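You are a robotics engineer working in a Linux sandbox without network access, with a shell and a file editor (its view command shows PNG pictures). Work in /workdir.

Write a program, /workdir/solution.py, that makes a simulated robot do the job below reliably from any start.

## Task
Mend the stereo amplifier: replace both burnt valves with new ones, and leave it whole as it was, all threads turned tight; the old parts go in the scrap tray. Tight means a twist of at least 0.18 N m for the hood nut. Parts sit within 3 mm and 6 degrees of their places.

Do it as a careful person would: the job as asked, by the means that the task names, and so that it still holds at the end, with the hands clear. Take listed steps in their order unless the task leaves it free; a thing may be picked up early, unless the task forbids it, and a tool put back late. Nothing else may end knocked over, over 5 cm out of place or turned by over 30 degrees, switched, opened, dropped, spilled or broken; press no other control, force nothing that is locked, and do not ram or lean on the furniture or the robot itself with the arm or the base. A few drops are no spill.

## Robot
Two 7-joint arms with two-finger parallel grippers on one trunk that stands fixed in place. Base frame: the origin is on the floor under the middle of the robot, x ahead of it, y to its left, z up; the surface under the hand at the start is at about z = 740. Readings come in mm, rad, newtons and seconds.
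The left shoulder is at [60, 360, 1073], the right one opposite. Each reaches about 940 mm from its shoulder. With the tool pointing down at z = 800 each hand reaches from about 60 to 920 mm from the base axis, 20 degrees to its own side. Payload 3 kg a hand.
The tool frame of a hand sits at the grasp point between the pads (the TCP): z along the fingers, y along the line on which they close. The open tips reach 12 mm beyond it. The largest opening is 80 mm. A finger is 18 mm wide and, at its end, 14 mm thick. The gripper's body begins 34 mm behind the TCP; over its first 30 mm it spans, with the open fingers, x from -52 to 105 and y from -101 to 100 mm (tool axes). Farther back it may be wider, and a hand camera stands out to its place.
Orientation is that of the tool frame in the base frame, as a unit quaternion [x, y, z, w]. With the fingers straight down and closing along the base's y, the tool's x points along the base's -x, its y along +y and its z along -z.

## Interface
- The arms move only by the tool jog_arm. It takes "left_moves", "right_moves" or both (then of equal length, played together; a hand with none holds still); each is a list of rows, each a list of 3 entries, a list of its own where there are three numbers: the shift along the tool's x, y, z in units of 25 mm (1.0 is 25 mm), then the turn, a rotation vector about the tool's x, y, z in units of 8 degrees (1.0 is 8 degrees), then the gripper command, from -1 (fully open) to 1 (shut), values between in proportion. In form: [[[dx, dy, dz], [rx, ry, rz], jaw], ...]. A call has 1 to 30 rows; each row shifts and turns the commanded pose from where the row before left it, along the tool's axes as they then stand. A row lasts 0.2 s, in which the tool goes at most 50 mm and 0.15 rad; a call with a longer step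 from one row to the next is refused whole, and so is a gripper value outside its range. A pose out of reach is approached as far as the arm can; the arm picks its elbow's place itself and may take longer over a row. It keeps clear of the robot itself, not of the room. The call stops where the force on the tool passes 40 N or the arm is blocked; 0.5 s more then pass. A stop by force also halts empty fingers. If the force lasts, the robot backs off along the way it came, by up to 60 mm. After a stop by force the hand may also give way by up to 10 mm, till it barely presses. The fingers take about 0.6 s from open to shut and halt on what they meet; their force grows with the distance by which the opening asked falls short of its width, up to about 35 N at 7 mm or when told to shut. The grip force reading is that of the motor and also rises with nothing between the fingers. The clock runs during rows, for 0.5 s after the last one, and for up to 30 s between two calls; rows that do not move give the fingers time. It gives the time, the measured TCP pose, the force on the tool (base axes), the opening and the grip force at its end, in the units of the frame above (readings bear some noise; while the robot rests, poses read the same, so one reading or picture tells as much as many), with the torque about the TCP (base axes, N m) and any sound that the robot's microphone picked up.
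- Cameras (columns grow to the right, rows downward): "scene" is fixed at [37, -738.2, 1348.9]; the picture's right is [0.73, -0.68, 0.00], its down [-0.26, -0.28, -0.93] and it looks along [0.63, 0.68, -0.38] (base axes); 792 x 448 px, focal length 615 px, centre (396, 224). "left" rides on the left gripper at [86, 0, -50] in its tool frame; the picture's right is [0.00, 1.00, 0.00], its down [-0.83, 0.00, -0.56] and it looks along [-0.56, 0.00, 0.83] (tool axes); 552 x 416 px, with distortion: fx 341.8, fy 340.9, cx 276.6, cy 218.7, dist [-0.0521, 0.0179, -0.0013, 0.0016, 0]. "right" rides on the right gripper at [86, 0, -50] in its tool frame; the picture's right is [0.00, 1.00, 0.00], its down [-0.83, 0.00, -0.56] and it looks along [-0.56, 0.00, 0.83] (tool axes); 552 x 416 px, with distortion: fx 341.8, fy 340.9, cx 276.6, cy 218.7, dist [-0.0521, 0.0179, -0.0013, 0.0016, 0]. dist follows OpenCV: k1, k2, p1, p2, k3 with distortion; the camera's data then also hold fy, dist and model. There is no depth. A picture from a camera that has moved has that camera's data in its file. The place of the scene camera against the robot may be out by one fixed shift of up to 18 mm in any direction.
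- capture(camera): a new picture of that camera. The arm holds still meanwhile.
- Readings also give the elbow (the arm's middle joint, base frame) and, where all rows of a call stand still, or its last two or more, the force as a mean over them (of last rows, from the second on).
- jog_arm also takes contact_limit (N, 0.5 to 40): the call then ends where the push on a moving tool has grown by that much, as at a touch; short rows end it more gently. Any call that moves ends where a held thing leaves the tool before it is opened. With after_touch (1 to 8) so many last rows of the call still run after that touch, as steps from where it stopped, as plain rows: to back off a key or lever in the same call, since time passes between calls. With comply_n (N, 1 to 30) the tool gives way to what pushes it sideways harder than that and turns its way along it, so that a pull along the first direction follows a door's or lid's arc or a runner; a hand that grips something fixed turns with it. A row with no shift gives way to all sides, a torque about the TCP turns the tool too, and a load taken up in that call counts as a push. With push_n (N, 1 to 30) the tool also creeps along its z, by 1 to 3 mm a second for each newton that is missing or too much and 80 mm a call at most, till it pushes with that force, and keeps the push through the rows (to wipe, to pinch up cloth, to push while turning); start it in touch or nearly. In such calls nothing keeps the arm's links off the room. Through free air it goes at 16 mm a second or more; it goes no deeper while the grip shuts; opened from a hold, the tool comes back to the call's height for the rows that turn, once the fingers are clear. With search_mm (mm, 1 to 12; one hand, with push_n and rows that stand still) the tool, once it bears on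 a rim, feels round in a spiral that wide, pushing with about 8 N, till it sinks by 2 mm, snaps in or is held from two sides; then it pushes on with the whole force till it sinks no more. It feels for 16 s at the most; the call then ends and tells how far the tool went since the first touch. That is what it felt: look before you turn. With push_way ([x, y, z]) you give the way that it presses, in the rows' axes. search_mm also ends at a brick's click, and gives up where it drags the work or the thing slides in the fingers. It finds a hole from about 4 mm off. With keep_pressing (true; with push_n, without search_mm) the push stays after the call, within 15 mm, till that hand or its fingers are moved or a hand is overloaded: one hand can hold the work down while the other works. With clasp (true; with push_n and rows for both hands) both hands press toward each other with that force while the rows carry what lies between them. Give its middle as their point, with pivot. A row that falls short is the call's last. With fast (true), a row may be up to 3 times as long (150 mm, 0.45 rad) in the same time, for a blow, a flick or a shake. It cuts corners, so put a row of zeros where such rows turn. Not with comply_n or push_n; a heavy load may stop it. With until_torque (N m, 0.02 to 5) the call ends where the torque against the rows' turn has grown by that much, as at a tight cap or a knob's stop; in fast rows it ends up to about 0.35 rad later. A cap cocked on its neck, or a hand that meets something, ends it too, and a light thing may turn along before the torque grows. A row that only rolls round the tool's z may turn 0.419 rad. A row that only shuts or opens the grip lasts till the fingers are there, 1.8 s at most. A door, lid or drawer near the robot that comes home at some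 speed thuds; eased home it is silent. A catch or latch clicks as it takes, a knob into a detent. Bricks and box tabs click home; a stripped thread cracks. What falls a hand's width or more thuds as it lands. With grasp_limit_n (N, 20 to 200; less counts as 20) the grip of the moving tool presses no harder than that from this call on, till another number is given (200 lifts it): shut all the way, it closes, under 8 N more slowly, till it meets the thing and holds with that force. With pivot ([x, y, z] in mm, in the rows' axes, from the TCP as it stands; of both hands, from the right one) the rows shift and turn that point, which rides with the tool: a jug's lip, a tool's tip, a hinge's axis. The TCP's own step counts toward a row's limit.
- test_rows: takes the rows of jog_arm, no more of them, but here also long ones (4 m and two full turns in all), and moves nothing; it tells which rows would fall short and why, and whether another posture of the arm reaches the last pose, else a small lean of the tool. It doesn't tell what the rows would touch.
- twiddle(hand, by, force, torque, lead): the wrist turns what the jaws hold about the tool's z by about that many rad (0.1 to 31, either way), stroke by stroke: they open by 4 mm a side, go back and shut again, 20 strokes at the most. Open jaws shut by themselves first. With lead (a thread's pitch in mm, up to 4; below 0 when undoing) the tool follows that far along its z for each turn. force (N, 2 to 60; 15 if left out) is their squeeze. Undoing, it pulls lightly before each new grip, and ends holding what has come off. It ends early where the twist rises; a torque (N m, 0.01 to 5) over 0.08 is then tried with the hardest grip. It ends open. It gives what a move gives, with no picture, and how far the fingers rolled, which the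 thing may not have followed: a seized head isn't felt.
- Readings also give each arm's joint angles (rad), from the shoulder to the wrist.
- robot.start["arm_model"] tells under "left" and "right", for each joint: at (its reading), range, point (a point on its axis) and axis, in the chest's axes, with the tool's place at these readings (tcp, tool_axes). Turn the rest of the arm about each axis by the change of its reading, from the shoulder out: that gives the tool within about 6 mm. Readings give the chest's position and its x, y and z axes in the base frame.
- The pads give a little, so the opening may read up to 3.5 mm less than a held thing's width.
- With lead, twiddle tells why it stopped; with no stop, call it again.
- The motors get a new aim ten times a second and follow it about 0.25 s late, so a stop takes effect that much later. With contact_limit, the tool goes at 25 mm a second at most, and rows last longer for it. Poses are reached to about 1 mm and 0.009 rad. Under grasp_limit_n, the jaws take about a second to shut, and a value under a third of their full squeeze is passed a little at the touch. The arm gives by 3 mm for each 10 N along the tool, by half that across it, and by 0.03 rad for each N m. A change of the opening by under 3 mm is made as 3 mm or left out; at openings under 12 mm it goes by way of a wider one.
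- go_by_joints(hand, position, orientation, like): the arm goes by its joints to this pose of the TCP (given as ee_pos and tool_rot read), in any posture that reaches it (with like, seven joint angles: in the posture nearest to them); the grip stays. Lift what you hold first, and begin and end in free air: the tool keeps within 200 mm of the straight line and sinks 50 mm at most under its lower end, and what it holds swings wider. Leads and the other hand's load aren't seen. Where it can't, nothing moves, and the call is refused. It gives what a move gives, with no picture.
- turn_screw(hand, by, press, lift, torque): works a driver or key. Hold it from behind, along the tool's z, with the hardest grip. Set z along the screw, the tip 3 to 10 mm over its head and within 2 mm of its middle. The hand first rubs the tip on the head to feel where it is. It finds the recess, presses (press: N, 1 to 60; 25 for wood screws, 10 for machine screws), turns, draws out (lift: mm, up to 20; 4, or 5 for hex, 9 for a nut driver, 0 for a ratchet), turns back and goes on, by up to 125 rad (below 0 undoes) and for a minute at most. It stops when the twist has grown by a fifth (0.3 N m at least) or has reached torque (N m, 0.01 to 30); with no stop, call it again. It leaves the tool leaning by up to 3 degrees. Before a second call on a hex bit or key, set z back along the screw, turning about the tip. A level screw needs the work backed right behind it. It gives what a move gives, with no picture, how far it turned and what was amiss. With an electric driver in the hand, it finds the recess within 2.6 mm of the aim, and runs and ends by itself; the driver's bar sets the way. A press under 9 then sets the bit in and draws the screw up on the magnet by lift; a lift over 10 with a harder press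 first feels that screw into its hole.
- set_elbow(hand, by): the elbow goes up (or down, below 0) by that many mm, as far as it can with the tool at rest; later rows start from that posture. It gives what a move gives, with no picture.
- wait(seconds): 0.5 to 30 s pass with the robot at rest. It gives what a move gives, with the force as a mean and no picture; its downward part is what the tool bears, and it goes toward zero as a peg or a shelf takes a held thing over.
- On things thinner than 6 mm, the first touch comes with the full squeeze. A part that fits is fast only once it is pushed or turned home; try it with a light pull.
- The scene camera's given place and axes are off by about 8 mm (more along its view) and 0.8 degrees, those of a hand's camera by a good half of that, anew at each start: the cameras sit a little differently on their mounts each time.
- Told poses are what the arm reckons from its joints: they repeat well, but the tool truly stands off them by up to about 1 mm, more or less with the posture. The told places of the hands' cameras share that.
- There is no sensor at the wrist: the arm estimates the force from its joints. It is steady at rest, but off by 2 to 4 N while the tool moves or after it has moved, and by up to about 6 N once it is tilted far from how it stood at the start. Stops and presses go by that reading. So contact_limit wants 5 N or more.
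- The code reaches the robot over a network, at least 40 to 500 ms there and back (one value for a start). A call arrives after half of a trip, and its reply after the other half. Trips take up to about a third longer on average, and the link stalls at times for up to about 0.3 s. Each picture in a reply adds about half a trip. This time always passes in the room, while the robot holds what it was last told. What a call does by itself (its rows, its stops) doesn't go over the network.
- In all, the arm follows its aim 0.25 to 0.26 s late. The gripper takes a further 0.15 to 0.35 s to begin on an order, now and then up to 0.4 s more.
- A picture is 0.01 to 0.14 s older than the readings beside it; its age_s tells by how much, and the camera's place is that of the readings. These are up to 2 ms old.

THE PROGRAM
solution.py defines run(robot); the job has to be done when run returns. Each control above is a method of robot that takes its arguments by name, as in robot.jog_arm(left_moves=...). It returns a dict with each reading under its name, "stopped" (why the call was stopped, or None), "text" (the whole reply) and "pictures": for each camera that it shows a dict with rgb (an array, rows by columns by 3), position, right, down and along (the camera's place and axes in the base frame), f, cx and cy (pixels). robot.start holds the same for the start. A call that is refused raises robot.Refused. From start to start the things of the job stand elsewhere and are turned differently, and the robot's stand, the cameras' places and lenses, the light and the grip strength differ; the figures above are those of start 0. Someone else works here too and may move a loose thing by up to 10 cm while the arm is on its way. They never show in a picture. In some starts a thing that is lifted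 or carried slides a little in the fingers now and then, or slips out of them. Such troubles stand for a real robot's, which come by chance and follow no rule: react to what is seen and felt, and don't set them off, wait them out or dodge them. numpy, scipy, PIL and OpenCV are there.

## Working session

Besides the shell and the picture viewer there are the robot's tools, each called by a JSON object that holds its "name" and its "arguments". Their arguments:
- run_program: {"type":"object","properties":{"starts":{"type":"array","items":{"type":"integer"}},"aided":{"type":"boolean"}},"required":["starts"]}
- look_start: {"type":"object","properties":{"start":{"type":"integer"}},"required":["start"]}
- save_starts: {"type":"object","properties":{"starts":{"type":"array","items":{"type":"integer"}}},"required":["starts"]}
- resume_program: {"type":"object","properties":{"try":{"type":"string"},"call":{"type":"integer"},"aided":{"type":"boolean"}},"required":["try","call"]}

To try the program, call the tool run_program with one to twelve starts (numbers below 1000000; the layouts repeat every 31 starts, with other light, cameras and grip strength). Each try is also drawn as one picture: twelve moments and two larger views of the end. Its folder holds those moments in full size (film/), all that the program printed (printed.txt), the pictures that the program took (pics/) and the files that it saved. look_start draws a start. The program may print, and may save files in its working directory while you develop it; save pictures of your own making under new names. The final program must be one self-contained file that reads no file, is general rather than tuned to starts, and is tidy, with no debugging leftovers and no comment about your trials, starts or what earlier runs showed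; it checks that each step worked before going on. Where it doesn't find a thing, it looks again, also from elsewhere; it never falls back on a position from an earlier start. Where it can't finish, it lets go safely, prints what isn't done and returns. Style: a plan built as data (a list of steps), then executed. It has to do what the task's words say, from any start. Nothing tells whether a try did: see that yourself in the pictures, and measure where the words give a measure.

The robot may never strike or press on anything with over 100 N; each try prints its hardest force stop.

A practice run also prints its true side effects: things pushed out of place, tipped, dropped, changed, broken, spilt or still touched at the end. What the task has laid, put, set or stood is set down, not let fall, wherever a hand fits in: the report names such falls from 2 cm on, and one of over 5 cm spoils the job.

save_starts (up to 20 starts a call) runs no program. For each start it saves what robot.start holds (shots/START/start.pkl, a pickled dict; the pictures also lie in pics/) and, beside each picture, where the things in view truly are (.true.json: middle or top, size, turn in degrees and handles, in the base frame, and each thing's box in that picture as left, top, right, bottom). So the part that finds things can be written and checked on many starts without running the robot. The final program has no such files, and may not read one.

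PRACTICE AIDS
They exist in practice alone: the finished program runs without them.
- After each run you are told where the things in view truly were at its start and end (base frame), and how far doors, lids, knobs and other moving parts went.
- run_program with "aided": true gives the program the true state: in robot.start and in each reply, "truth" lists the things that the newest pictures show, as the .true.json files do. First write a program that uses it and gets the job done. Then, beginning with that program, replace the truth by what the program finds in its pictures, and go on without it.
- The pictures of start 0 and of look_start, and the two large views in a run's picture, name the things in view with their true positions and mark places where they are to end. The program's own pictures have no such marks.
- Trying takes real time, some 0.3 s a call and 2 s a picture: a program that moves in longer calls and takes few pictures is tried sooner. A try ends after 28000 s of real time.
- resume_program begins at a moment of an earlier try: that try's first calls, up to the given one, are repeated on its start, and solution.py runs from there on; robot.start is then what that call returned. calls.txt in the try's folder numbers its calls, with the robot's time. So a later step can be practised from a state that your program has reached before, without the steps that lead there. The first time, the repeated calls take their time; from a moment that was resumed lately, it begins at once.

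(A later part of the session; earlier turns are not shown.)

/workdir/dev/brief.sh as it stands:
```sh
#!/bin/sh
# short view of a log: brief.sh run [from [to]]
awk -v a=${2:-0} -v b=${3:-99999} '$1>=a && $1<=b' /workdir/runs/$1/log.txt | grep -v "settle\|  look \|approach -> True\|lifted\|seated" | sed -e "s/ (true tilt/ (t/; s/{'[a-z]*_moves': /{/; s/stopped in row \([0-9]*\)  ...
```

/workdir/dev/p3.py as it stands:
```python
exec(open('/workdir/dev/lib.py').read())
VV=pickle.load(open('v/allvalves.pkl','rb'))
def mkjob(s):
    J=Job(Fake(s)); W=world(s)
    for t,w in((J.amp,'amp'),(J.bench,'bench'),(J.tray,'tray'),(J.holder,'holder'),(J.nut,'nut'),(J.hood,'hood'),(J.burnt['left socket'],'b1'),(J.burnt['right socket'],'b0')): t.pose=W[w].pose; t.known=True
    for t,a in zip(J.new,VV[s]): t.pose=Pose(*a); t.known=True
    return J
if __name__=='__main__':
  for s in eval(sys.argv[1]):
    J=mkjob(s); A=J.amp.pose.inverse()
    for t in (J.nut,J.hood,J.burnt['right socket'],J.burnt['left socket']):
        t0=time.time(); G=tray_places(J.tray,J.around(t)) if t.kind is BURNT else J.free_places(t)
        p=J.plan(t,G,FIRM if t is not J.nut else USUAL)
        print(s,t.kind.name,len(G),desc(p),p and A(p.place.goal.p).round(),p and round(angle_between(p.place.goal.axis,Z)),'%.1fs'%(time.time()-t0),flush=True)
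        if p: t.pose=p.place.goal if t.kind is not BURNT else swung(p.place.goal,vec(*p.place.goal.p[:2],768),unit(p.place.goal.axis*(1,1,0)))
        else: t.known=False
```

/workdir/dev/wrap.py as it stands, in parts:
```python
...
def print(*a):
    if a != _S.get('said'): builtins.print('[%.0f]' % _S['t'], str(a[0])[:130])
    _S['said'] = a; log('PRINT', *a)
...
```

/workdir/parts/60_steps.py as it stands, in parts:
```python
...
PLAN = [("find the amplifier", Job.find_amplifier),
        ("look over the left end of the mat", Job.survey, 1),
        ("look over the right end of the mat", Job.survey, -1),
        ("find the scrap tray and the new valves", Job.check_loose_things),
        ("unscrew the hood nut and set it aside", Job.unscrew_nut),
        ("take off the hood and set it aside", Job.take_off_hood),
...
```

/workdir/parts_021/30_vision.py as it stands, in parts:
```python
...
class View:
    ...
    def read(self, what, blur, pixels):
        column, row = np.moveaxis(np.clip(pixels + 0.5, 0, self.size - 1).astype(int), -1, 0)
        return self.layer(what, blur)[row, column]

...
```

{"name": "run_program", "arguments": {"starts": [93,95,96,98,100,103,105,106,107,109,111,113], "aided": true}}

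```text
start 93: the program ran to its end; ended at 1093 s after 321 calls; force stops 0; side effects: none; picture: runs/026_start93/film.png
truly, at the start (base frame, mm): valve hood middle [754.0, 52.0, 862.0], turned -90.0 degrees; new valve middle [817.0, 355.0, 763.0], turned 1.0 degrees; new valve middle [847.0, 252.0, 763.0], turned 138.0 degrees; hood nut middle [754.0, 52.0, 881.0], turned -90.0 degrees; burnt valve middle [754.0, 94.0, 834.0], turned -90.0 degrees; burnt valve middle [754.0, 10.0, 834.0], turned -90.0 degrees; scrap top [779.0, -228.0, 752.0], turned -90.0 degrees
truly, at the end (base frame, mm): valve hood middle [755.0, 53.0, 862.0], turned -90.0 degrees; new valve middle [754.0, 10.0, 834.0], turned -62.0 degrees; new valve middle [754.0, 94.0, 834.0], turned 81.0 degrees; hood nut middle [754.0, 52.0, 881.0], turned 4.0 degrees; burnt valve middle [817.0, -237.0, 768.0], turned 0.0 degrees; burnt valve middle [774.0, -217.0, 768.0], turned 178.0 degrees; scrap top [779.0, -228.0, 752.0], turned -90.0 degrees
truly, parts that move: teal mailer right front ear turns from 90 (shut) to 0 (open) degrees: -0 at the start, -0 to -0 on the way, -0 at the end; teal mailer front wall turns from 90 (shut) to 0 (open) degrees: 0 at the start, 0 to 0 on the way, 0 at the end
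[1092] The amplifier is mended.
robot 1092 s, real 2995 s, cpu 179 s, 321 calls, 46 looks

start 95: the simulator could not run this start; take another

start 96: the program ran to its end; ended at 1161 s after 357 calls; force stops 0; side effects: none; picture: runs/026_start96/film.png
truly, at the start (base frame, mm): valve hood middle [604.0, 2.0, 862.0], turned -90.0 degrees; new valve middle [545.0, 222.0, 764.0], turned 95.0 degrees; new valve middle [642.0, 192.0, 764.0], turned 5.0 degrees; hood nut middle [604.0, 2.0, 881.0], turned -90.0 degrees; burnt valve middle [604.0, 44.0, 834.0], turned -90.0 degrees; burnt valve middle [604.0, -40.0, 834.0], turned -90.0 degrees; scrap top [629.0, -278.0, 752.0], turned -90.0 degrees; scrap tray middle [629.0, -278.0, 765.0], turned -90.0 degrees; valve holder middle [619.0, 262.0, 758.0], turned -90.0 degrees; stereo amplifier middle [632.0, 2.0, 817.0], turned -90.0 degrees
truly, at the end (base frame, mm): valve hood middle [605.0, 2.0, 862.0], turned -90.0 degrees; new valve middle [605.0, -41.0, 835.0], turned -49.0 degrees; new valve middle [604.0, 44.0, 834.0], turned 157.0 degrees; hood nut middle [604.0, 2.0, 881.0], turned -141.0 degrees; burnt valve middle [630.0, -240.0, 768.0], turned -86.0 degrees; burnt valve middle [632.0, -296.0, 768.0], turned 88.0 degrees; scrap top [629.0, -278.0, 752.0], turned -90.0 degrees
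truly, parts that move: teal mailer right front ear turns from 90 (shut) to 0 (open) degrees: -0 at the start, -0 to -0 on the way, -0 at the end; teal mailer front wall turns from 90 (shut) to 0 (open) degrees: 0 at the start, 0 to 0 on the way, 0 at the end; teal mailer left front ear turns from 90 (shut) to 0 (open) degrees: -0 at the start, -0 to -0 on the way, -0 at the end
[758] While trying to plug a new valve into the left socket: the fingers did not close on the new valve.
[1160] The amplifier is mended.
robot 1160 s, real 3178 s, cpu 203 s, 357 calls, 50 looks

start 98: the program ran to its end; ended at 855 s after 311 calls; force stops 0; side effects: none; picture: runs/026_start98/film.png
truly, at the start (base frame, mm): valve hood middle [604.0, 52.0, 862.0], turned -90.0 degrees; new valve middle [591.0, 392.0, 763.0], turned 51.0 degrees; new valve middle [672.0, 264.0, 763.0], turned -35.0 degrees; hood nut middle [604.0, 52.0, 881.0], turned -90.0 degrees; burnt valve middle [604.0, 94.0, 834.0], turned -90.0 degrees; burnt valve middle [604.0, 10.0, 834.0], turned -90.0 degrees; scrap top [629.0, -228.0, 752.0], turned -90.0 degrees; valve holder middle [619.0, 312.0, 758.0], turned -90.0 degrees; scrap tray middle [629.0, -228.0, 765.0], turned -90.0 degrees; stereo amplifier middle [632.0, 52.0, 817.0], turned -90.0 degrees
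truly, at the end (base frame, mm): valve hood middle [729.0, -234.0, 758.0], turned -88.0 degrees; new valve middle [604.0, 94.0, 834.0], turned 55.0 degrees; new valve middle [604.0, 10.0, 834.0], turned -49.0 degrees; hood nut middle [780.0, -123.0, 756.0], turned -122.0 degrees; burnt valve middle [636.0, -204.0, 768.0], turned -86.0 degrees; burnt valve middle [632.0, -254.0, 768.0], turned 79.0 degrees; scrap top [629.0, -228.0, 752.0], turned -90.0 degrees
truly, parts that move: teal mailer right front ear turns from 90 (shut) to 0 (open) degrees: -0 at the start, -0 to -0 on the way, -0 at the end; teal mailer front wall turns from 90 (shut) to 0 (open) degrees: 0 at the start, 0 to 0 on the way, 0 at the end
[798] While trying to put the hood back on: no grip on the hood was found.
[855] Not done: put the hood back on; screw the hood nut on tight; take the hands clear.
robot 855 s, real 2473 s, cpu 171 s, 311 calls, 49 looks

start 100: the simulator could not run this start; take another

start 103: the program ran to its end; ended at 956 s after 287 calls; force stops 0; side effects: none; picture: runs/026_start103/film.png
truly, at the start (base frame, mm): valve hood middle [704.0, -48.0, 862.0], turned -90.0 degrees; new valve middle [673.0, 287.0, 764.0], turned -119.0 degrees; new valve middle [651.0, 136.0, 764.0], turned -170.0 degrees; hood nut middle [704.0, -48.0, 881.0], turned -90.0 degrees; burnt valve middle [704.0, -6.0, 834.0], turned -90.0 degrees; burnt valve middle [704.0, -90.0, 834.0], turned -90.0 degrees; scrap top [729.0, -328.0, 752.0], turned -90.0 degrees; scrap tray middle [729.0, -328.0, 765.0], turned -90.0 degrees; valve holder middle [719.0, 212.0, 758.0], turned -90.0 degrees; stereo amplifier middle [732.0, -48.0, 817.0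], turned -90.0 degrees
truly, at the end (base frame, mm): valve hood middle [704.0, -48.0, 862.0], turned -87.0 degrees; new valve middle [702.0, -5.0, 835.0], turned 97.0 degrees; new valve middle [705.0, -90.0, 835.0], turned -98.0 degrees; hood nut middle [704.0, -48.0, 881.0], turned -155.0 degrees; burnt valve middle [735.0, -283.0, 768.0], turned -88.0 degrees; burnt valve middle [721.0, -364.0, 768.0], turned 85.0 degrees; scrap top [729.0, -328.0, 752.0], turned -90.0 degrees
truly, parts that move: teal mailer right front ear turns from 90 (shut) to 0 (open) degrees: -0 at the start, -0 to -0 on the way, -0 at the end; teal mailer front wall turns from 90 (shut) to 0 (open) degrees: 0 at the start, 0 to 0 on the way, 0 at the end
[956] The amplifier is mended.
robot 956 s, real 2797 s, cpu 165 s, 287 calls, 42 looks

start 105: the program ran to its end; ended at 1056 s after 325 calls; force stops 0; side effects: none; picture: runs/026_start105/film.png
truly, at the start (base frame, mm): valve hood middle [654.0, 52.0, 862.0], turned -90.0 degrees; new valve middle [714.0, 345.0, 764.0], turned -86.0 degrees; new valve middle [747.0, 247.0, 764.0], turned -162.0 degrees; hood nut middle [654.0, 52.0, 881.0], turned -90.0 degrees; burnt valve middle [654.0, 94.0, 834.0], turned -90.0 degrees; burnt valve middle [654.0, 10.0, 834.0], turned -90.0 degrees; scrap top [679.0, -228.0, 752.0], turned -90.0 degrees; scrap tray middle [679.0, -228.0, 765.0], turned -90.0 degrees; valve holder middle [669.0, 312.0, 758.0], turned -90.0 degrees; stereo amplifier middle [682.0, 52.0, 817.0], turned -90.0 degrees
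truly, at the end (base frame, mm): valve hood middle [654.0, 52.0, 862.0], turned -90.0 degrees; new valve middle [654.0, 94.0, 834.0], turned 101.0 degrees; new valve middle [654.0, 10.0, 834.0], turned -71.0 degrees; hood nut middle [654.0, 52.0, 881.0], turned -136.0 degrees; burnt valve middle [681.0, -204.0, 768.0], turned -85.0 degrees; burnt valve middle [680.0, -254.0, 768.0], turned 79.0 degrees; scrap top [679.0, -228.0, 752.0], turned -90.0 degrees
[1056] The amplifier is mended.
robot 1056 s, real 3030 s, cpu 164 s, 325 calls, 46 looks

start 106: the simulator could not run this start; take another

start 107: the program ran to its end; ended at 939 s after 301 calls; force stops 0; side effects: none; picture: runs/026_start107/film.png
truly, at the start (base frame, mm): valve hood middle [604.0, 52.0, 862.0], turned -90.0 degrees; new valve middle [504.0, 289.0, 761.0], turned 138.0 degrees; new valve middle [683.0, 254.0, 763.0], turned 179.0 degrees; hood nut middle [604.0, 52.0, 881.0], turned -90.0 degrees; burnt valve middle [604.0, 94.0, 834.0], turned -90.0 degrees; burnt valve middle [604.0, 10.0, 834.0], turned -90.0 degrees; scrap top [629.0, -228.0, 752.0], turned -90.0 degrees; valve holder middle [619.0, 312.0, 758.0], turned -90.0 degrees; scrap tray middle [629.0, -228.0, 765.0], turned -90.0 degrees
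truly, at the end (base frame, mm): valve hood middle [735.0, -205.0, 758.0], turned -90.0 degrees; new valve middle [604.0, 10.0, 834.0], turned -47.0 degrees; new valve middle [604.0, 95.0, 834.0], turned 82.0 degrees; hood nut middle [781.0, -124.0, 756.0], turned -151.0 degrees; burnt valve middle [652.0, -192.0, 775.0], turned -49.0 degrees; burnt valve middle [632.0, -247.0, 768.0], turned 88.0 degrees; scrap top [629.0, -228.0, 752.0], turned -90.0 degrees
truly, parts that move: teal mailer right front ear turns from 90 (shut) to 0 (open) degrees: -0 at the start, -0 to -0 on the way, -0 at the end; teal mailer front wall turns from 90 (shut) to 0 (open) degrees: 0 at the start, 0 to 0 on the way, 0 at the end; teal mailer left front ear turns from 90 (shut) to 0 (open) degrees: -0 at the start, -0 to -0 on the way, -0 at the end
[881] While trying to put the hood back on: no grip on the hood was found.
[939] Not done: put the hood back on; screw the hood nut on tight; take the hands clear.
robot 939 s, real 2553 s, cpu 144 s, 301 calls, 48 looks

start 109: the program did not end by itself; ended at 332 s after 103 calls; force stops 0; side effects: none; picture: runs/026_start109/film.png
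truly, at the start (base frame, mm): valve hood middle [454.0, 2.0, 862.0], turned -90.0 degrees; new valve middle [469.0, 375.0, 764.0], turned -46.0 degrees; new valve middle [484.0, 167.0, 764.0], turned -18.0 degrees; hood nut middle [454.0, 2.0, 881.0], turned -90.0 degrees; burnt valve middle [454.0, 44.0, 834.0], turned -90.0 degrees; burnt valve middle [454.0, -40.0, 834.0], turned -90.0 degrees; scrap top [479.0, -278.0, 752.0], turned -90.0 degrees; valve holder middle [469.0, 262.0, 758.0], turned -90.0 degrees; stereo amplifier middle [482.0, 2.0, 817.0], turned -90.0 degrees; scrap tray middle [479.0, -278.0, 765.0], turned -90.0 degrees
truly, at the end (base frame, mm): valve hood middle [454.0, 2.0, 862.0], turned -90.0 degrees; new valve middle [475.0, 380.0, 764.0], turned 39.0 degrees; new valve middle [483.0, 164.0, 764.0], turned -97.0 degrees; hood nut middle [628.0, -157.0, 756.0], turned -158.0 degrees; burnt valve middle [454.0, 44.0, 834.0], turned -90.0 degrees; burnt valve middle [454.0, -40.0, 834.0], turned -90.0 degrees; scrap top [479.0, -278.0, 752.0], turned -90.0 degrees; scrap tray middle [479.0, -278.0, 765.0], turned -90.0 degrees; stereo amplifier middle [482.0, 2.0, 817.0], turned -90.0 degrees; kit board middle [509.0, 2.0, 744.0], turned -90.0 degrees; kit board middle [519.0, -213.0, 604.0], turned -90.0 degrees; valve leaflet middle [981.0, 35.0, 873.0], turned -89.0 degrees
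truly, parts that move: teal mailer right front ear turns from 90 (shut) to 0 (open) degrees: -0 at the start, -0 to -0 on the way, -0 at the end; teal mailer front wall turns from 90 (shut) to 0 (open) degrees: 0 at the start, 0 to 0 on the way, 0 at the end
[312] While trying to unscrew the hood nut and set it aside: the nut slipped out of the fingers.

start 111: the simulator could not run this start; take another

start 113: the program ran to its end; ended at 1077 s after 343 calls; force stops 0; side effects: none; picture: runs/026_start113/film.png
truly, at the start (base frame, mm): valve hood middle [754.0, 2.0, 862.0], turned -90.0 degrees; new valve middle [788.0, 332.0, 764.0], turned 177.0 degrees; new valve middle [808.0, 205.0, 764.0], turned 59.0 degrees; hood nut middle [754.0, 2.0, 881.0], turned -90.0 degrees; burnt valve middle [754.0, 44.0, 834.0], turned -90.0 degrees; burnt valve middle [754.0, -40.0, 834.0], turned -90.0 degrees; scrap top [779.0, -278.0, 752.0], turned -90.0 degrees; scrap tray middle [779.0, -278.0, 765.0], turned -90.0 degrees
truly, at the end (base frame, mm): valve hood middle [754.0, 2.0, 862.0], turned -90.0 degrees; new valve middle [754.0, -40.0, 834.0], turned -56.0 degrees; new valve middle [754.0, 44.0, 834.0], turned 70.0 degrees; hood nut middle [754.0, 2.0, 881.0], turned -156.0 degrees; burnt valve middle [742.0, -281.0, 768.0], turned 0.0 degrees; burnt valve middle [781.0, -264.0, 768.0], turned 169.0 degrees; scrap top [779.0, -278.0, 752.0], turned -90.0 degrees
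truly, parts that move: teal mailer right front ear turns from 90 (shut) to 0 (open) degrees: -0 at the start, -0 to -0 on the way, -0 at the end; teal mailer front wall turns from 90 (shut) to 0 (open) degrees: 0 at the start, 0 to 0 on the way, 0 at the end
[698] While trying to plug a new valve into the left socket: the left hand did not come free: the arm fell short.
[1076] The amplifier is mended.
robot 1076 s, real 3063 s, cpu 210 s, 343 calls, 49 looks
```

```bash
cd /workdir; free -m; ls runs | grep 026; tail -5 runs/026_start109/printed.txt; tail -12 runs/026_start109/log.txt | cut -c1-220; for s in 95 100 106 111; do ls runs/026_start$s 2>/dev/null | wc -l; tail -3 runs/026_start$s/log.txt 2>/dev/null| cut -c1-200; done; dmesg 2>/dev/null | tail -5
```

```text
               total        used        free      shared  buff/cache   available
Mem:            3984         363        3462          13         386        3620
Swap:              0           0           0
026_start100
026_start103
026_start105
026_start106
026_start107
026_start109
026_start111
026_start113
026_start93
026_start95
026_start96
026_start98
[312] While trying to unscrew the hood nut and set it aside: the nut slipped out of the fingers.
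 302.0  hover left [ 630.2 -157.1  756.8] cost 0.8
 310.1   look 16 left #89 [ 630.9 -156.3  806.9] axis [   0    0 -100] w 24.5 q [ 0.5  1.1  0.4  1.1 -0.4  1.  -0.7]
 310.1     settle 0.87 0.92/52 c 0.99 nut [ 631.  -156.4  799.1] tilt 0.1 dir 171 ERR [1.  0.6 0.1] (true tilt 0 yaw -158.0)
 310.1     settle 0.85 0.90/53 c 0.99 nut [ 631.  -156.5  799.1] tilt 0.5 dir 170 ERR [1.  0.5 0.1] (true tilt 0 yaw -158.0)
 310.1     settle 0.82 0.87/54 c 0.99 nut [ 631.  -156.9  798.8] tilt 0.3 dir 158 ERR [ 1.   0.1 -0.2] (true tilt 0 yaw -158.0)
 310.1    seen nut [ 631.  -156.4  799.1] tilt 0.1 dir 171 ERR [1.  0.6 0.1] (true tilt 0 yaw -158.0) moved 0.5 mm 0.1 deg
 311.4   hover -> [-0.   0.2  0.5] 0.1 deg
 312.5    #91 jog_arm {'left_moves': 2} [ 627.9 -157.4  793.7] F [-0.1  0.   2.5] w 14.8 q [ 0.5  1.1  0.4  1.1 -0.4  1.  -0.7] | stopped in row 2 (left hand): the held thing left the tool; the commanded pose is now the 
 312.5 PRINT While trying to unscrew the hood nut and set it aside: the nut slipped out of the fingers.
 313.6  FIND nut [ 629.3 -156.7  786.4] tilt 0.4 dir -58 ERR [ 1.3  0.3 30.4] (true tilt 0 yaw -158.0)
 326.8   look 17 right #99 [ 568.1 -156.8 1000.8] axis [  -1    0 -100] w 50.0 q [-0.6  0.1  1.   2.2 -0.1  0.9  0.5]
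 331.9   look 18 right #103 [ 659.2 -209.9 1000.9] axis [   0    0 -100] w 50.0 q [-0.8  0.6  1.2  1.9 -0.6  1.1 -1.5]
56
 504.0    seen burnt valve [ 580.8 -303.3  768. ] tilt 92.0 dir 0 ERR [-1.2 -0.3 -0. ] (true tilt 92 yaw 83.0) moved 0.4 mm 0.0 deg
 504.0 STEP plug a new valve into the right socket #165
 504.0  move_over new valve [630.  258.4 764.2] tilt 92.0 dir 92 ERR [-9.  -0.6  0.2] (true tilt 92 yaw 7.0)
56
 500.5     settle 0.85 0.87/109 c 0.70 burnt valve [ 683.  -349.3  766.8] tilt 92.0 dir 1 ERR [-1.   1.7 -1.2] (true tilt 92 yaw 88.0)
 500.5    seen burnt valve [ 683.  -349.3  766.8] tilt 92.0 dir 1 ERR [-1.   1.7 -1.2] (true tilt 92 yaw 88.0) moved 0.3 mm 0.0 deg
 500.5 STEP plug a new valve into the right socket #165
56
 531.0     settle 0.87 0.52/91 c 0.60 burnt valve [ 505.9 -351.3  775.9] tilt 107.6 dir -1 ERR [-0.1  0.7  0.9] (true tilt 109 yaw 54.0)
 531.0    seen burnt valve [ 505.9 -351.3  775.9] tilt 107.6 dir -1 ERR [-0.1  0.7  0.9] (true tilt 109 yaw 54.0) moved 0.3 mm 0.0 deg
 531.0 STEP plug a new valve into the right socket #165
53
 485.1     settle 0.88 0.91/107 c 0.68 burnt valve [ 300.2 -660.1  765. ] tilt 92.0 dir -45 ERR [-0.8  0.9 -3. ] (true tilt 92 yaw 39.0)
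 485.1    seen burnt valve [ 300.2 -660.1  765. ] tilt 92.0 dir -45 ERR [-0.8  0.9 -3. ] (true tilt 92 yaw 39.0) moved 0.5 mm 0.1 deg
 485.1 STEP plug a new valve into the right socket #151
```

```bash
cd /workdir && W=200 dev/brief.sh 026_start98 700 | grep -v test_rows | tail -30; echo; W=200 dev/brief.sh 026_start98 380 470 | grep -v test_rows | tail -30
```

```text
 797.5 FIND hood [ 727.7 -234.3 757.5] tilt 0.6 yaw 2.3 ERR [-1.3 -0.3 -0.5] (t 0 yaw -88.0)
 810.0 sight 1.21 hood [ 728. -234.5 757.4] tilt 0.6 yaw 2.3 ERR [-1. -0.5 -0.6] (t 0 yaw -88.0)
 810.0 seen hood [ 728. -234.5 757.4] tilt 0.6 yaw 2.3 ERR [-1. -0.5 -0.6] (t 0 yaw -88.0) 
 810.0 move_over hood [ 728. -234.5 757.4] tilt 0.6 yaw 2.3 ERR [-1. -0.5 -0.6] (t 0 yaw -88.0)
 810.0 move_over -> False
 810.0 make_room hood [ 728. -234.5 757.4] tilt 0.6 yaw 2.3 ERR [-1. -0.5 -0.6] (t 0 yaw -88.0)
 810.0 PRINT While trying to put the hood back on: no grip on the hood was found.
 810.0 FIND hood [ 728. -234.5 757.4] tilt 0.6 yaw 2.3 ERR [-1. -0.5 -0.6] (t 0 yaw -88.0)
 823.0 sight 1.19 hood [ 727.9 -234.4 757.5] tilt 0.5 yaw 2.3 ERR [-1.1 -0.4 -0.5] (t 0 yaw -88.0)
 823.0 seen hood [ 727.9 -234.4 757.5] tilt 0.5 yaw 2.3 ERR [-1.1 -0.4 -0.5] (t 0 yaw -88.0) 
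 823.0 move_over hood [ 727.9 -234.4 757.5] tilt 0.5 yaw 2.3 ERR [-1.1 -0.4 -0.5] (t 0 yaw -88.0)
 823.0 move_over -> False
 823.0 make_room hood [ 727.9 -234.4 757.5] tilt 0.5 yaw 2.3 ERR [-1.1 -0.4 -0.5] (t 0 yaw -88.0)
 823.0 PRINT While trying to put the hood back on: no grip on the hood was found.
 823.0 FIND hood [ 727.9 -234.4 757.5] tilt 0.5 yaw 2.3 ERR [-1.1 -0.4 -0.5] (t 0 yaw -88.0)
 835.5 sight 1.17 hood [ 727.8 -234.3 757.6] tilt 0.6 yaw 2.3 ERR [-1.2 -0.3 -0.4] (t 0 yaw -88.0)
 835.5 seen hood [ 727.8 -234.3 757.6] tilt 0.6 yaw 2.3 ERR [-1.2 -0.3 -0.4] (t 0 yaw -88.0) 
 835.5 move_over hood [ 727.8 -234.3 757.6] tilt 0.6 yaw 2.3 ERR [-1.2 -0.3 -0.4] (t 0 yaw -88.0)
 835.5 move_over -> False
 835.5 make_room hood [ 727.8 -234.3 757.6] tilt 0.6 yaw 2.3 ERR [-1.2 -0.3 -0.4] (t 0 yaw -88.0)
 835.5 PRINT While trying to put the hood back on: no grip on the hood was found.
 835.5 FIND hood [ 727.8 -234.3 757.6] tilt 0.6 yaw 2.3 ERR [-1.2 -0.3 -0.4] (t 0 yaw -88.0)
 847.6 sight 1.17 hood [ 727.7 -234.3 757.6] tilt 0.4 yaw 2.4 ERR [-1.3 -0.3 -0.4] (t 0 yaw -88.0)
 847.6 seen hood [ 727.7 -234.3 757.6] tilt 0.4 yaw 2.4 ERR [-1.3 -0.3 -0.4] (t 0 yaw -88.0) 
 847.6 move_over hood [ 727.7 -234.3 757.6] tilt 0.4 yaw 2.4 ERR [-1.3 -0.3 -0.4] (t 0 yaw -88.0)
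 847.6 move_over -> False
 847.6 make_room hood [ 727.7 -234.3 757.6] tilt 0.4 yaw 2.4 ERR [-1.3 -0.3 -0.4] (t 0 yaw -88.0)
 847.6 PRINT While trying to put the hood back on: no grip on the hood was found.
 847.6 STEP let go and take the hands clear #309
 855.2 PRINT Not done: put the hood back on; screw the hood nut on tight; take the hands clear.

 404.1 seen amplifier [630.4 53.6 816.9] tilt 0.0 yaw -0.0 ERR [-1.6 1.6 -0.1] (t 0 yaw -90.0) moved 2.0 mm 0.1 deg
 404.1 seen burnt valve [602.5 11.3 834.1] tilt 0.0 dir -2 ERR [-1.5 1.3 0.1] (t 0 yaw -90.0) moved 0.4 mm 0.0 deg
 409.6 #116 jog_arm {10, 'contact_limit': 8} [603.7 12.6 847.1] F [ 0.3 -1. -0.4] w 49.8 | None | 
 413.5 #118 jog_arm {5} [604.4 12.5 891.6] F [ 0. -0.2 -2.2] w 27.8 | None | pop 
 413.5 hover right [ 627.2 -251.6 769.6] cost 2.2
 426.7 seen burnt valve [ 627.5 -250.8 813.7] tilt 78.9 dir -1 ERR [-0.5 -0.8 -1.3] (t 78 yaw 116.0) moved 1.0 mm 1.3 deg
 426.7 seen tray [ 627.8 -228.3 765.7] tilt 0.0 yaw -0.2 ERR [-1.2 -0.3 0.7] (t 0 yaw -90.0) moved 1.2 mm 0.0 deg
 430.0 hover -> [-0.5 -0.7 -0. ] 1.3 deg
 434.5 #126 jog_arm {12, 'contact_limit': 5} [ 641.3 -251.3 775.1] F [ 1. 1. -0.5] w 27.8 | @11 TOUCH
 435.5 release burnt valve [ 626.9 -251.9 773.3] tilt 77.9 dir -0 ERR [-1.1 -0.9 -0.7] (t 77 yaw 119.0) w 27.8
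 438.8 review [ 627.8 -228.3 768.2]
 450.2 seen tray [ 628.1 -228.1 764.7] tilt 0.0 yaw -0.1 ERR [-0.9 -0.1 -0.3] (t 0 yaw -90.0) moved 1.1 mm 0.1 deg
 450.2 sight 1.02 burnt valve [ 630.4 -254.3 766.8] tilt 92.0 dir -1 ERR [-0.6 -0.3 -0.2] (t 92 yaw 79.0)
 450.2 seen burnt valve [ 630.4 -254.3 766.8] tilt 92.0 dir -1 ERR [-0.6 -0.3 -0.2] (t 92 yaw 79.0) moved 7.8 mm 14.1 deg
 450.2 STEP put the left burnt valve in the scrap tray #137
 450.2 approach left burnt valve [602.4 95.6 833.9] tilt 0.0 dir -2 ERR [-1.6 1.6 -0.1] (t 0 yaw -90.0) lean 30 cost 0.4 [ 0. 0. 14.]
```

```bash
cd /workdir && for s in 98 107; do W=170 dev/brief.sh 026_start$s | grep "hood\|tray \[" | grep -v "STEP" | awk '!s[$2$3$4$5]++' | head -16; echo; done; for r in runs/026_*/log.txt; do echo $r; grep "NOT SEEN\|approach -> False" $r | cut -c1-150; done
```

```text
 77.3 sight 1.07 tray [ 628.3 -227.6 764.9] tilt 0.0 yaw -0.2 ERR [-0.7 0.4 -0.1] (t 0 yaw -90.0)
 77.3 seen tray [ 628.3 -227.6 764.9] tilt 0.0 yaw -0.2 ERR [-0.7 0.4 -0.1] (t 0 yaw -90.0) 
 324.0 approach right hood [603. 51.8 862.3] tilt 0.0 yaw -0.2 ERR [-1. -0.2 0.3] (t 0 yaw -90.0) lean 0 cost 1.3 [ 0. 0. -7.]
 348.9 seen hood [603. 51.7 862.2] tilt 0.0 yaw -0.1 ERR [-1. -0.3 0.2] (t 0 yaw -90.0) moved 0.1 mm 0.1 deg
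 367.1 seen hood [ 780.2 -268.3 803.4] tilt 0.4 yaw -0.1 ERR [-0.8 -0.3 0.4] (t 0 yaw -90.0) moved 0.2 mm 0.3 deg
 374.7 release hood [ 777.7 -269. 759.8] tilt 0.2 yaw 0.4 ERR [-1.3 -0. -0.2] (t 1 yaw -89.0) w 43.8
 379.5 seen hood [ 778.4 -269.3 758.2] tilt 0.1 yaw 0.4 ERR [-0.6 -0.3 0.2] (t 0 yaw -90.0) moved 1.8 mm 0.1 deg
 426.7 seen tray [ 627.8 -228.3 765.7] tilt 0.0 yaw -0.2 ERR [-1.2 -0.3 0.7] (t 0 yaw -90.0) moved 1.2 mm 0.0 deg
 450.2 seen tray [ 628.1 -228.1 764.7] tilt 0.0 yaw -0.1 ERR [-0.9 -0.1 -0.3] (t 0 yaw -90.0) moved 1.1 mm 0.1 deg
 771.4 approach right hood [ 778.4 -269.3 758.2] tilt 0.1 yaw 0.4 ERR [-0.6 -0.3 0.2] (t 0 yaw -90.0) lean 0 cost 0.8 [ 0. 0. -7.]
 785.8 NOT SEEN hood [ 778.4 -269.3 758.2] tilt 0.1 yaw 0.4 ERR [ 49.4 -35.3 0.2] (t 0 yaw -88.0) moved 0.0 mm 0.0 deg
 785.8 FIND hood [ 778.4 -269.3 758.2] tilt 0.1 yaw 0.4 ERR [ 49.4 -35.3 0.2] (t 0 yaw -88.0)
 797.5 sight 1.20 hood [ 727.7 -234.3 757.5] tilt 0.6 yaw 2.3 ERR [-1.3 -0.3 -0.5] (t 0 yaw -88.0)
 797.5 seen hood [ 727.7 -234.3 757.5] tilt 0.6 yaw 2.3 ERR [-1.3 -0.3 -0.5] (t 0 yaw -88.0) 
 797.5 move_over hood [ 727.7 -234.3 757.5] tilt 0.6 yaw 2.3 ERR [-1.3 -0.3 -0.5] (t 0 yaw -88.0)
 797.5 make_room hood [ 727.7 -234.3 757.5] tilt 0.6 yaw 2.3 ERR [-1.3 -0.3 -0.5] (t 0 yaw -88.0)

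 77.2 sight 1.09 tray [ 628.6 -227.4 764.5] tilt 0.0 yaw -0.1 ERR [-0.4 0.6 -0.5] (t 0 yaw -90.0)
 77.2 seen tray [ 628.6 -227.4 764.5] tilt 0.0 yaw -0.1 ERR [-0.4 0.6 -0.5] (t 0 yaw -90.0) 
 485.8 approach right hood [603.1 52.3 862.7] tilt 0.0 yaw 0.1 ERR [-0.9 0.3 0.7] (t 0 yaw -90.0) lean 0 cost 1.3 [ 0. 0. -7.]
 508.5 seen hood [602.8 52.2 862.9] tilt 0.0 yaw 0.1 ERR [-1.2 0.2 0.9] (t 0 yaw -90.0) moved 0.1 mm 0.0 deg
 526.2 seen hood [ 779.2 -268.3 804.9] tilt 0.4 yaw 0.1 ERR [-0.8 0.7 0.9] (t 0 yaw -90.0) moved 0.6 mm 0.4 deg
 535.6 release hood [ 779.4 -268.6 759.5] tilt 0.1 yaw 0.1 ERR [-1.6 0.4 0.5] (t 0 yaw -90.0) w 43.9
 540.5 seen hood [ 782.1 -268.4 758.8] tilt 0.2 yaw 0.1 ERR [-0.9 0.6 0.8] (t 0 yaw -90.0) moved 2.7 mm 0.3 deg
 578.4 seen tray [ 627. -228.4 764.2] tilt 0.0 yaw -0.1 ERR [-2. -0.4 -0.8] (t 0 yaw -90.0) moved 1.9 mm 0.1 deg
 677.3 seen tray [ 629.8 -226.3 764.6] tilt 0.0 yaw -0.1 ERR [ 0.8 1.7 -0.4] (t 0 yaw -90.0) moved 1.7 mm 0.2 deg
 855.1 approach right hood [ 782.1 -268.4 758.8] tilt 0.2 yaw 0.1 ERR [-0.9 0.6 0.8] (t 0 yaw -90.0) lean 0 cost 1.1 [ 0. 0. -7.]
 869.7 NOT SEEN hood [ 782.1 -268.4 758.8] tilt 0.2 yaw 0.1 ERR [ 47.1 -63.4 0.8] (t 0 yaw -90.0) moved 0.0 mm 0.0 deg
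 869.7 FIND hood [ 782.1 -268.4 758.8] tilt 0.2 yaw 0.1 ERR [ 47.1 -63.4 0.8] (t 0 yaw -90.0)
 881.4 sight 1.13 hood [ 735.4 -203.5 757.9] tilt 2.6 yaw 0.3 ERR [ 0.4 1.5 -0.1] (t 0 yaw -90.0)
 881.4 seen hood [ 735.4 -203.5 757.9] tilt 2.6 yaw 0.3 ERR [ 0.4 1.5 -0.1] (t 0 yaw -90.0) 
 881.4 move_over hood [ 735.4 -203.5 757.9] tilt 2.6 yaw 0.3 ERR [ 0.4 1.5 -0.1] (t 0 yaw -90.0)
 881.4 make_room hood [ 735.4 -203.5 757.9] tilt 2.6 yaw 0.3 ERR [ 0.4 1.5 -0.1] (t 0 yaw -90.0)

runs/026_start100/log.txt
  32.7    NOT SEEN tray none 
runs/026_start103/log.txt
  36.5    NOT SEEN tray none 
 603.5   approach -> False
 654.2   approach -> False
runs/026_start105/log.txt
  38.5    NOT SEEN tray none 
runs/026_start106/log.txt
  41.2    NOT SEEN tray none 
 419.9    NOT SEEN burnt valve [ 529.1 -351.2  813.9] tilt 77.7 dir 0 ERR [20.1  0.8  3.9] (true tilt 73 yaw 121.0) moved 0.0 mm 0.0 deg
runs/026_start107/log.txt
  36.1    NOT SEEN tray none 
 869.7    NOT SEEN hood [ 782.1 -268.4  758.8] tilt 0.2 yaw 0.1 ERR [ 47.1 -63.4   0.8] (true tilt 0 yaw -90.0) moved 0.0 mm 0.0 deg
 869.7   approach -> False
runs/026_start109/log.txt
  35.6    NOT SEEN tray none 
  35.6    NOT SEEN new valve none 
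  71.7    NOT SEEN new valve none 
runs/026_start111/log.txt
  36.8    NOT SEEN tray none 
runs/026_start113/log.txt
  38.4    NOT SEEN tray none 
 712.6   approach -> False
 725.4   approach -> False
runs/026_start93/log.txt
  39.8    NOT SEEN tray none 
runs/026_start95/log.txt
  38.0    NOT SEEN tray none 
runs/026_start96/log.txt
  36.4    NOT SEEN tray none 
 631.8    NOT SEEN new valve [538.7 353.  805.8] tilt 91.8 dir -170 ERR [-1.3 -2.   0.8] (true tilt 92 yaw 109.0) moved 0.0 mm 0.0 deg
 720.8   approach -> False
 768.1   approach -> False
runs/026_start98/log.txt
  38.2    NOT SEEN tray none 
 621.2    NOT SEEN new valve [538.5 243.3 806.4] tilt 91.9 dir 150 ERR [-0.5 -0.7  1.4] (true tilt 92 yaw 71.0) moved 0.0 mm 0.0 deg
 785.8    NOT SEEN hood [ 778.4 -269.3  758.2] tilt 0.1 yaw 0.4 ERR [ 49.4 -35.3   0.2] (true tilt 0 yaw -88.0) moved 0.0 mm 0.0 deg
 785.8   approach -> False
```

```bash
cd /workdir && cat > dev/mem.py <<'EOF'
import resource,tracemalloc
exec(open('/workdir/dev/mock.py').read())
s=int(sys.argv[1]); J=mkjob(s); OUT=[]; STAT={'rows':0}
print('base',resource.getrusage(0).ru_maxrss//1024)
tracemalloc.start()
def watch(name):
    f=globals()[name]
    def g(*a,**k):
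        c0=tracemalloc.get_traced_memory()[0]; tracemalloc.reset_peak(); r=f(*a,**k); pk=tracemalloc.get_traced_memory()[1]-c0
        PK[name]=max(PK.get(name,0),pk>>20); return r
    globals()[name]=g
PK={}
for n in ('free_places','tray_places','plan_move','plan_halts','lowest'): watch(n)
for step in PLAN[4:9]:
    step[1](J,*step[2:]); print(step[0],resource.getrusage(0).ru_maxrss//1024,PK,flush=True)
EOF
OMP_NUM_THREADS=1 python dev/mem.py 7
```

```text
base 132
unscrew the hood nut and set it aside 132 {'plan_move': 9, 'free_places': 9, 'lowest': 31}
take off the hood and set it aside 159 {'plan_move': 20, 'free_places': 58, 'lowest': 43}
put the right burnt valve in the scrap tray 178 {'plan_move': 66, 'free_places': 58, 'lowest': 43, 'tray_places': 20}
put the left burnt valve in the scrap tray 178 {'plan_move': 66, 'free_places': 58, 'lowest': 43, 'tray_places': 20}
plug a new valve into the right socket 264 {'plan_move': 66, 'free_places': 144, 'lowest': 44, 'tray_places': 20, 'plan_halts': 28}
```

```bash
cd /workdir && W=190 dev/brief.sh 026_start96 600 800 | grep -v test_rows | grep -v "seen amp"; echo ------; W=190 dev/brief.sh 026_start113 650 760 | grep -v "seen amp"
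```

```text
 616.7 seen new valve [547.2 222.2 764.9] tilt 92.0 dir 95 ERR [-0.8 0.2 0.9] (t 92 yaw 15.0) moved 4.2 mm 1.4 deg
 622.4 #178 jog_arm {10, 'contact_limit': 8} [547.1 228.8 767.5] F [-2. -2.1 1.2] w 49.7 | None | 
 625.9 hover left [538.3 353.1 762.5] cost 3.5
 631.8 NOT SEEN new valve [538.7 353. 805.8] tilt 91.8 dir -170 ERR [-1.3 -2. 0.8] (t 92 yaw 109.0) moved 0.0 mm 0.0 deg
 634.9 hover -> [-0.2 -0. -0.4] 0.3 deg
 640.0 #188 jog_arm {12, 'contact_limit': 5} [533.1 353.4 767.5] F [-1.7 1.9 0.3] w 27.7 | @11 TOUCH
 641.1 release new valve [538.4 352.8 764.8] tilt 92.1 dir -170 ERR [-1.6 -2.2 1.8] (t 92 yaw 110.0) w 27.7
 646.4 seen new valve [538.4 352.3 764.6] tilt 92.0 dir -170 ERR [-1.6 -1.7 1.6] (t 92 yaw 110.0) moved 0.5 mm 0.2 deg
 646.4 move_over -> True
 646.4 approach right new valve [538.4 352.3 764.6] tilt 92.0 dir -170 ERR [-1.6 -1.7 1.6] (t 92 yaw 110.0) lean 45 cost 1.1 [ 0. 0. 14.]
 666.0 seen new valve [538.8 352.6 764.8] tilt 92.0 dir -170 ERR [-1.2 -1.4 1.8] (t 92 yaw 110.0) moved 0.4 mm 0.2 deg
 671.7 #203 jog_arm {10, 'contact_limit': 8} [525. 352. 764.4] F [-0.4 -0.6 0.7] w 49.7 | None | 
 675.7 hover right [603.4 -42.4 833.5] cost 1.6
 685.3 seen new valve [604.4 -42. 861.8] tilt 0.9 dir -78 ERR [ 0.4 -3. 0.8] (t 0 yaw -49.0) moved 0.3 mm 1.3 deg
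 687.6 hover -> [0.2 1.2 1. ] 1.0 deg
 689.2 #211 jog_arm {4, 'contact_limit': 6} [604. -39.8 863.3] F [-0.7 0.7 -1.4] w 28.1 | None | 
 693.2 #212 jog_arm {5, 'push_n': 22, 'search_mm': 4} [604.4 -39.5 849.6] F [ 1.1 0.1 -6.7] w 28.1 | @5 it sank and bears again, or is held from two sides | snap 
 693.2 release new valve [603.9 -41.5 834.9] tilt 0.3 dir 63 ERR [-0.1 -2.5 0.9] (t 1 yaw -49.0) w 28.1
 698.8 seen new valve [604.1 -41.2 835. ] tilt 1.9 dir 134 ERR [ 0.1 -2.2 1. ] (t 1 yaw -49.0) moved 0.3 mm 1.8 deg
 698.8 STEP plug a new valve into the left socket #216
 698.8 move_over new valve [642.3 191.1 762.6] tilt 92.0 dir 8 ERR [-0.7 7.1 -1.4] (t 92 yaw -80.0)
 698.8 approach left new valve [642.3 191.1 762.6] tilt 92.0 dir 8 ERR [-0.7 7.1 -1.4] (t 92 yaw -80.0) lean 75 cost 7.1 [-12.6 0. 25.4]
 720.8 seen new valve [642.4 182.8 764.5] tilt 92.0 dir 7 ERR [-0.6 -1.2 0.5] (t 92 yaw -80.0) moved 8.5 mm 1.7 deg
 720.8 approach -> False
 720.8 move_over -> True
 720.8 move_over new valve [642.4 182.8 764.5] tilt 92.0 dir 7 ERR [-0.6 -1.2 0.5] (t 92 yaw -80.0)
 720.8 approach right new valve [642.4 182.8 764.5] tilt 92.0 dir 7 ERR [-0.6 -1.2 0.5] (t 92 yaw -80.0) lean 105 cost 8.0 [-17.4 0. -24.7]
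 745.6 seen new valve [642.4 183.1 764.1] tilt 92.0 dir 7 ERR [-0.6 -0.9 0.1] (t 92 yaw -80.0) moved 0.4 mm 0.5 deg
 751.1 #232 jog_arm {10, 'contact_limit': 8} [619.2 182.1 782.4] F [ 0.5 -1.3 -0.5] w 41.0 | None | 
 754.1 #233 jog_arm {1} [619.7 184. 794.2] F [-1.8 -0.8 3.2] w 0.0 | @1 the held thing left the tool | 
 757.6 PRINT While trying to plug a new valve into the left socket: the fingers did not close on the new valve.
 757.6 move_over new valve [642.4 183.1 764.1] tilt 92.0 dir 7 ERR [-2.6 10.1 1.1] (t 92 yaw -82.0)
 757.6 approach right new valve [642.4 183.1 764.1] tilt 92.0 dir 7 ERR [-2.6 10.1 1.1] (t 92 yaw -82.0) lean 105 cost 8.3 [-17.4 0. -24.7]
 768.1 seen new valve [644.5 171.6 763.8] tilt 92.0 dir 7 ERR [-0.5 -1.4 0.8] (t 92 yaw -82.0) moved 11.7 mm 0.3 deg
 768.1 approach -> False
 768.1 move_over -> True
 768.1 move_over new valve [644.5 171.6 763.8] tilt 92.0 dir 7 ERR [-0.5 -1.4 0.8] (t 92 yaw -82.0)
 768.1 approach right new valve [644.5 171.6 763.8] tilt 92.0 dir 7 ERR [-0.5 -1.4 0.8] (t 92 yaw -82.0) lean 105 cost 4.8 [ -9.7 0. -22.6]
 781.6 seen new valve [644.1 171.2 764.1] tilt 92.0 dir 7 ERR [-0.9 -1.8 1.1] (t 92 yaw -82.0) moved 0.6 mm 0.3 deg
 787.1 #247 jog_arm {10, 'contact_limit': 8} [622.6 172.4 773.9] F [-1. -1.6 1.2] w 41.0 | None | 
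 790.5 hover right [538.4 225.1 762.5] cost 8.3
 796.4 seen new valve [538.5 225.3 806.2] tilt 91.5 dir 71 ERR [-0.5 -1.7 0.2] (t 92 yaw -20.0) moved 1.0 mm 0.8 deg
 798.4 hover -> [-0.2 -0.2 -0. ] 0.8 deg
------
 651.5 hover -> [-0. -0.9 1.1] 0.4 deg
 653.1 #211 jog_arm {4, 'contact_limit': 6} [754.5 -44.1 857.9] F [ 0.5 1.3 -0.2] w 27.9 | None | 
 657.4 #212 jog_arm {5, 'push_n': 22, 'search_mm': 4} [755.7 -43.9 843.2] F [0.1 1.3 1.6] w 27.9 | @5 it sank and bears again, or is held from two sides | snap 
 657.4 release new valve [753.2 -41.5 834.4] tilt 1.2 dir -55 ERR [-0.8 -1.5 0.4] (t 0 yaw -56.0) w 27.9
 662.5 seen new valve [752.8 -41.5 834. ] tilt 3.7 dir -68 ERR [-1.2 -1.5 0. ] (t 0 yaw -56.0) moved 0.5 mm 2.5 deg
 662.5 STEP plug a new valve into the left socket #216
 662.5 move_over new valve [805.7 204. 762.8] tilt 92.0 dir 59 ERR [-4.3 -0. -1.2] (t 92 yaw -20.0)
 662.5 approach left new valve [805.7 204. 762.8] tilt 92.0 dir 59 ERR [-4.3 -0. -1.2] (t 92 yaw -20.0) lean -90 cost 6.8 [ 16. 0. -20.]
 687.1 seen new valve [809.1 203.9 764.4] tilt 92.0 dir 60 ERR [-0.9 -0.1 0.4] (t 92 yaw -20.0) moved 3.7 mm 0.7 deg
 692.6 #225 jog_arm {10, 'contact_limit': 8} [799.7 187.7 780.7] F [0.7 1.1 0.8] w 37.4 | None | 
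 694.3 #226 jog_arm {1} [802.1 186.2 791.5] F [ 0.4 -0.4 13.7] w 0.0 | None | 
 698.4 PRINT While trying to plug a new valve into the left socket: the left hand did not come free: the arm fell short.
 698.4 move_over new valve [809.1 203.9 764.4] tilt 92.0 dir 60 ERR [ 3.1 -3.1 1.4] (t 92 yaw 139.0)
 698.4 approach left new valve [809.1 203.9 764.4] tilt 92.0 dir 60 ERR [ 3.1 -3.1 1.4] (t 92 yaw 139.0) lean -90 cost 2.4 [ 4. 0. 30.]
 712.6 seen new valve [804.2 204.9 763.5] tilt 92.0 dir 60 ERR [-1.8 -2.1 0.5] (t 92 yaw 139.0) moved 5.1 mm 0.3 deg
 712.6 approach -> False
 712.6 move_over -> True
 712.6 move_over new valve [804.2 204.9 763.5] tilt 92.0 dir 60 ERR [-1.8 -2.1 0.5] (t 92 yaw 139.0)
 712.6 approach left new valve [804.2 204.9 763.5] tilt 92.0 dir 60 ERR [-1.8 -2.1 0.5] (t 92 yaw 139.0) lean -105 cost 7.5 [ 9.7 0. -22.6]
 725.4 seen new valve [804.4 206.9 764.5] tilt 92.0 dir 60 ERR [-1.6 -0.1 1.5] (t 92 yaw 139.0) moved 2.2 mm 0.4 deg
 725.4 approach -> False
 725.4 move_over -> True
 725.4 move_over new valve [804.4 206.9 764.5] tilt 92.0 dir 60 ERR [-1.6 -0.1 1.5] (t 92 yaw 139.0)
 725.4 approach left new valve [804.4 206.9 764.5] tilt 92.0 dir 60 ERR [-1.6 -0.1 1.5] (t 92 yaw 139.0) lean -90 cost 8.7 [18. 0. 30.]
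 737.8 seen new valve [804.8 206.5 763.1] tilt 95.0 dir 60 ERR [-1.2 -0.5 0.1] (t 92 yaw 139.0) moved 1.6 mm 3.0 deg
 743.4 #245 jog_arm {10, 'contact_limit': 8} [822.4 235. 779. ] F [0. 1.3 3.1] w 37.0 | None | 
 747.4 hover left [687. 209.1 762.7] cost 12.1
 752.0 seen new valve [686.1 206.1 807. ] tilt 94.8 dir 70 ERR [-1.9 -0.9 2. ] (t 89 yaw 164.0) moved 2.5 mm 2.7 deg
 754.2 hover -> [0.5 1.5 0.3] 2.8 deg
 758.8 #255 jog_arm {12, 'contact_limit': 5} [699.7 240.9 779.5] F [-0.8 0.6 1.8] w 24.9 | @12 TOUCH
 760.0 release new valve [687.1 208.5 763.1] tilt 92.0 dir 70 ERR [-1.9 -1.5 0.1] (t 92 yaw 151.0) w 24.9
```

```bash
cd /workdir && cat dev/p3.py | head -40; cat dev/p6.py
```

```text
exec(open('/workdir/dev/lib.py').read())
VV=pickle.load(open('v/allvalves.pkl','rb'))
def mkjob(s):
    J=Job(Fake(s)); W=world(s)
    for t,w in((J.amp,'amp'),(J.bench,'bench'),(J.tray,'tray'),(J.holder,'holder'),(J.nut,'nut'),(J.hood,'hood'),(J.burnt['left socket'],'b1'),(J.burnt['right socket'],'b0')): t.pose=W[w].pose; t.known=True
    for t,a in zip(J.new,VV[s]): t.pose=Pose(*a); t.known=True
    return J
if __name__=='__main__':
  for s in eval(sys.argv[1]):
    J=mkjob(s); A=J.amp.pose.inverse()
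    for t in (J.nut,J.hood,J.burnt['right socket'],J.burnt['left socket']):
        t0=time.time(); G=tray_places(J.tray,J.around(t)) if t.kind is BURNT else J.free_places(t)
        p=J.plan(t,G,FIRM if t is not J.nut else USUAL)
        print(s,t.kind.name,len(G),desc(p),p and A(p.place.goal.p).round(),p and round(angle_between(p.place.goal.axis,Z)),'%.1fs'%(time.time()-t0),flush=True)
        if p: t.pose=p.place.goal if t.kind is not BURNT else swung(p.place.goal,vec(*p.place.goal.p[:2],768),unit(p.place.goal.axis*(1,1,0)))
        else: t.known=False
__name__='x'
exec(open('/workdir/dev/p3.py').read())
J=mkjob(15); mode=sys.argv[1]; rng=np.random.default_rng(0)
for t in (J.hood,*J.burnt.values(),J.nut): t.known=mode=='full' and t is not J.nut
t=J.nut if mode!='valve' else J.burnt['left socket']; t0=time.time()
for x in range(110,-50,-14):
    row=''
    for y in range(119,-120,-14):
        R=turn(Z,rng.uniform(0,360))@turn(Y,92) if mode=='valve' else np.eye(3)
        t.pose=J.amp.pose@Pose((x,y,64 if mode=='valve' else 56),R)
        if gap(t.pose(t.kind.skin),J.around(t),2.).min()<-1: row+=' '
        else: row+='o' if J.able_hands(t) else '#'
    print('%4d'%x,row,flush=True)
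print(time.time()-t0)
```

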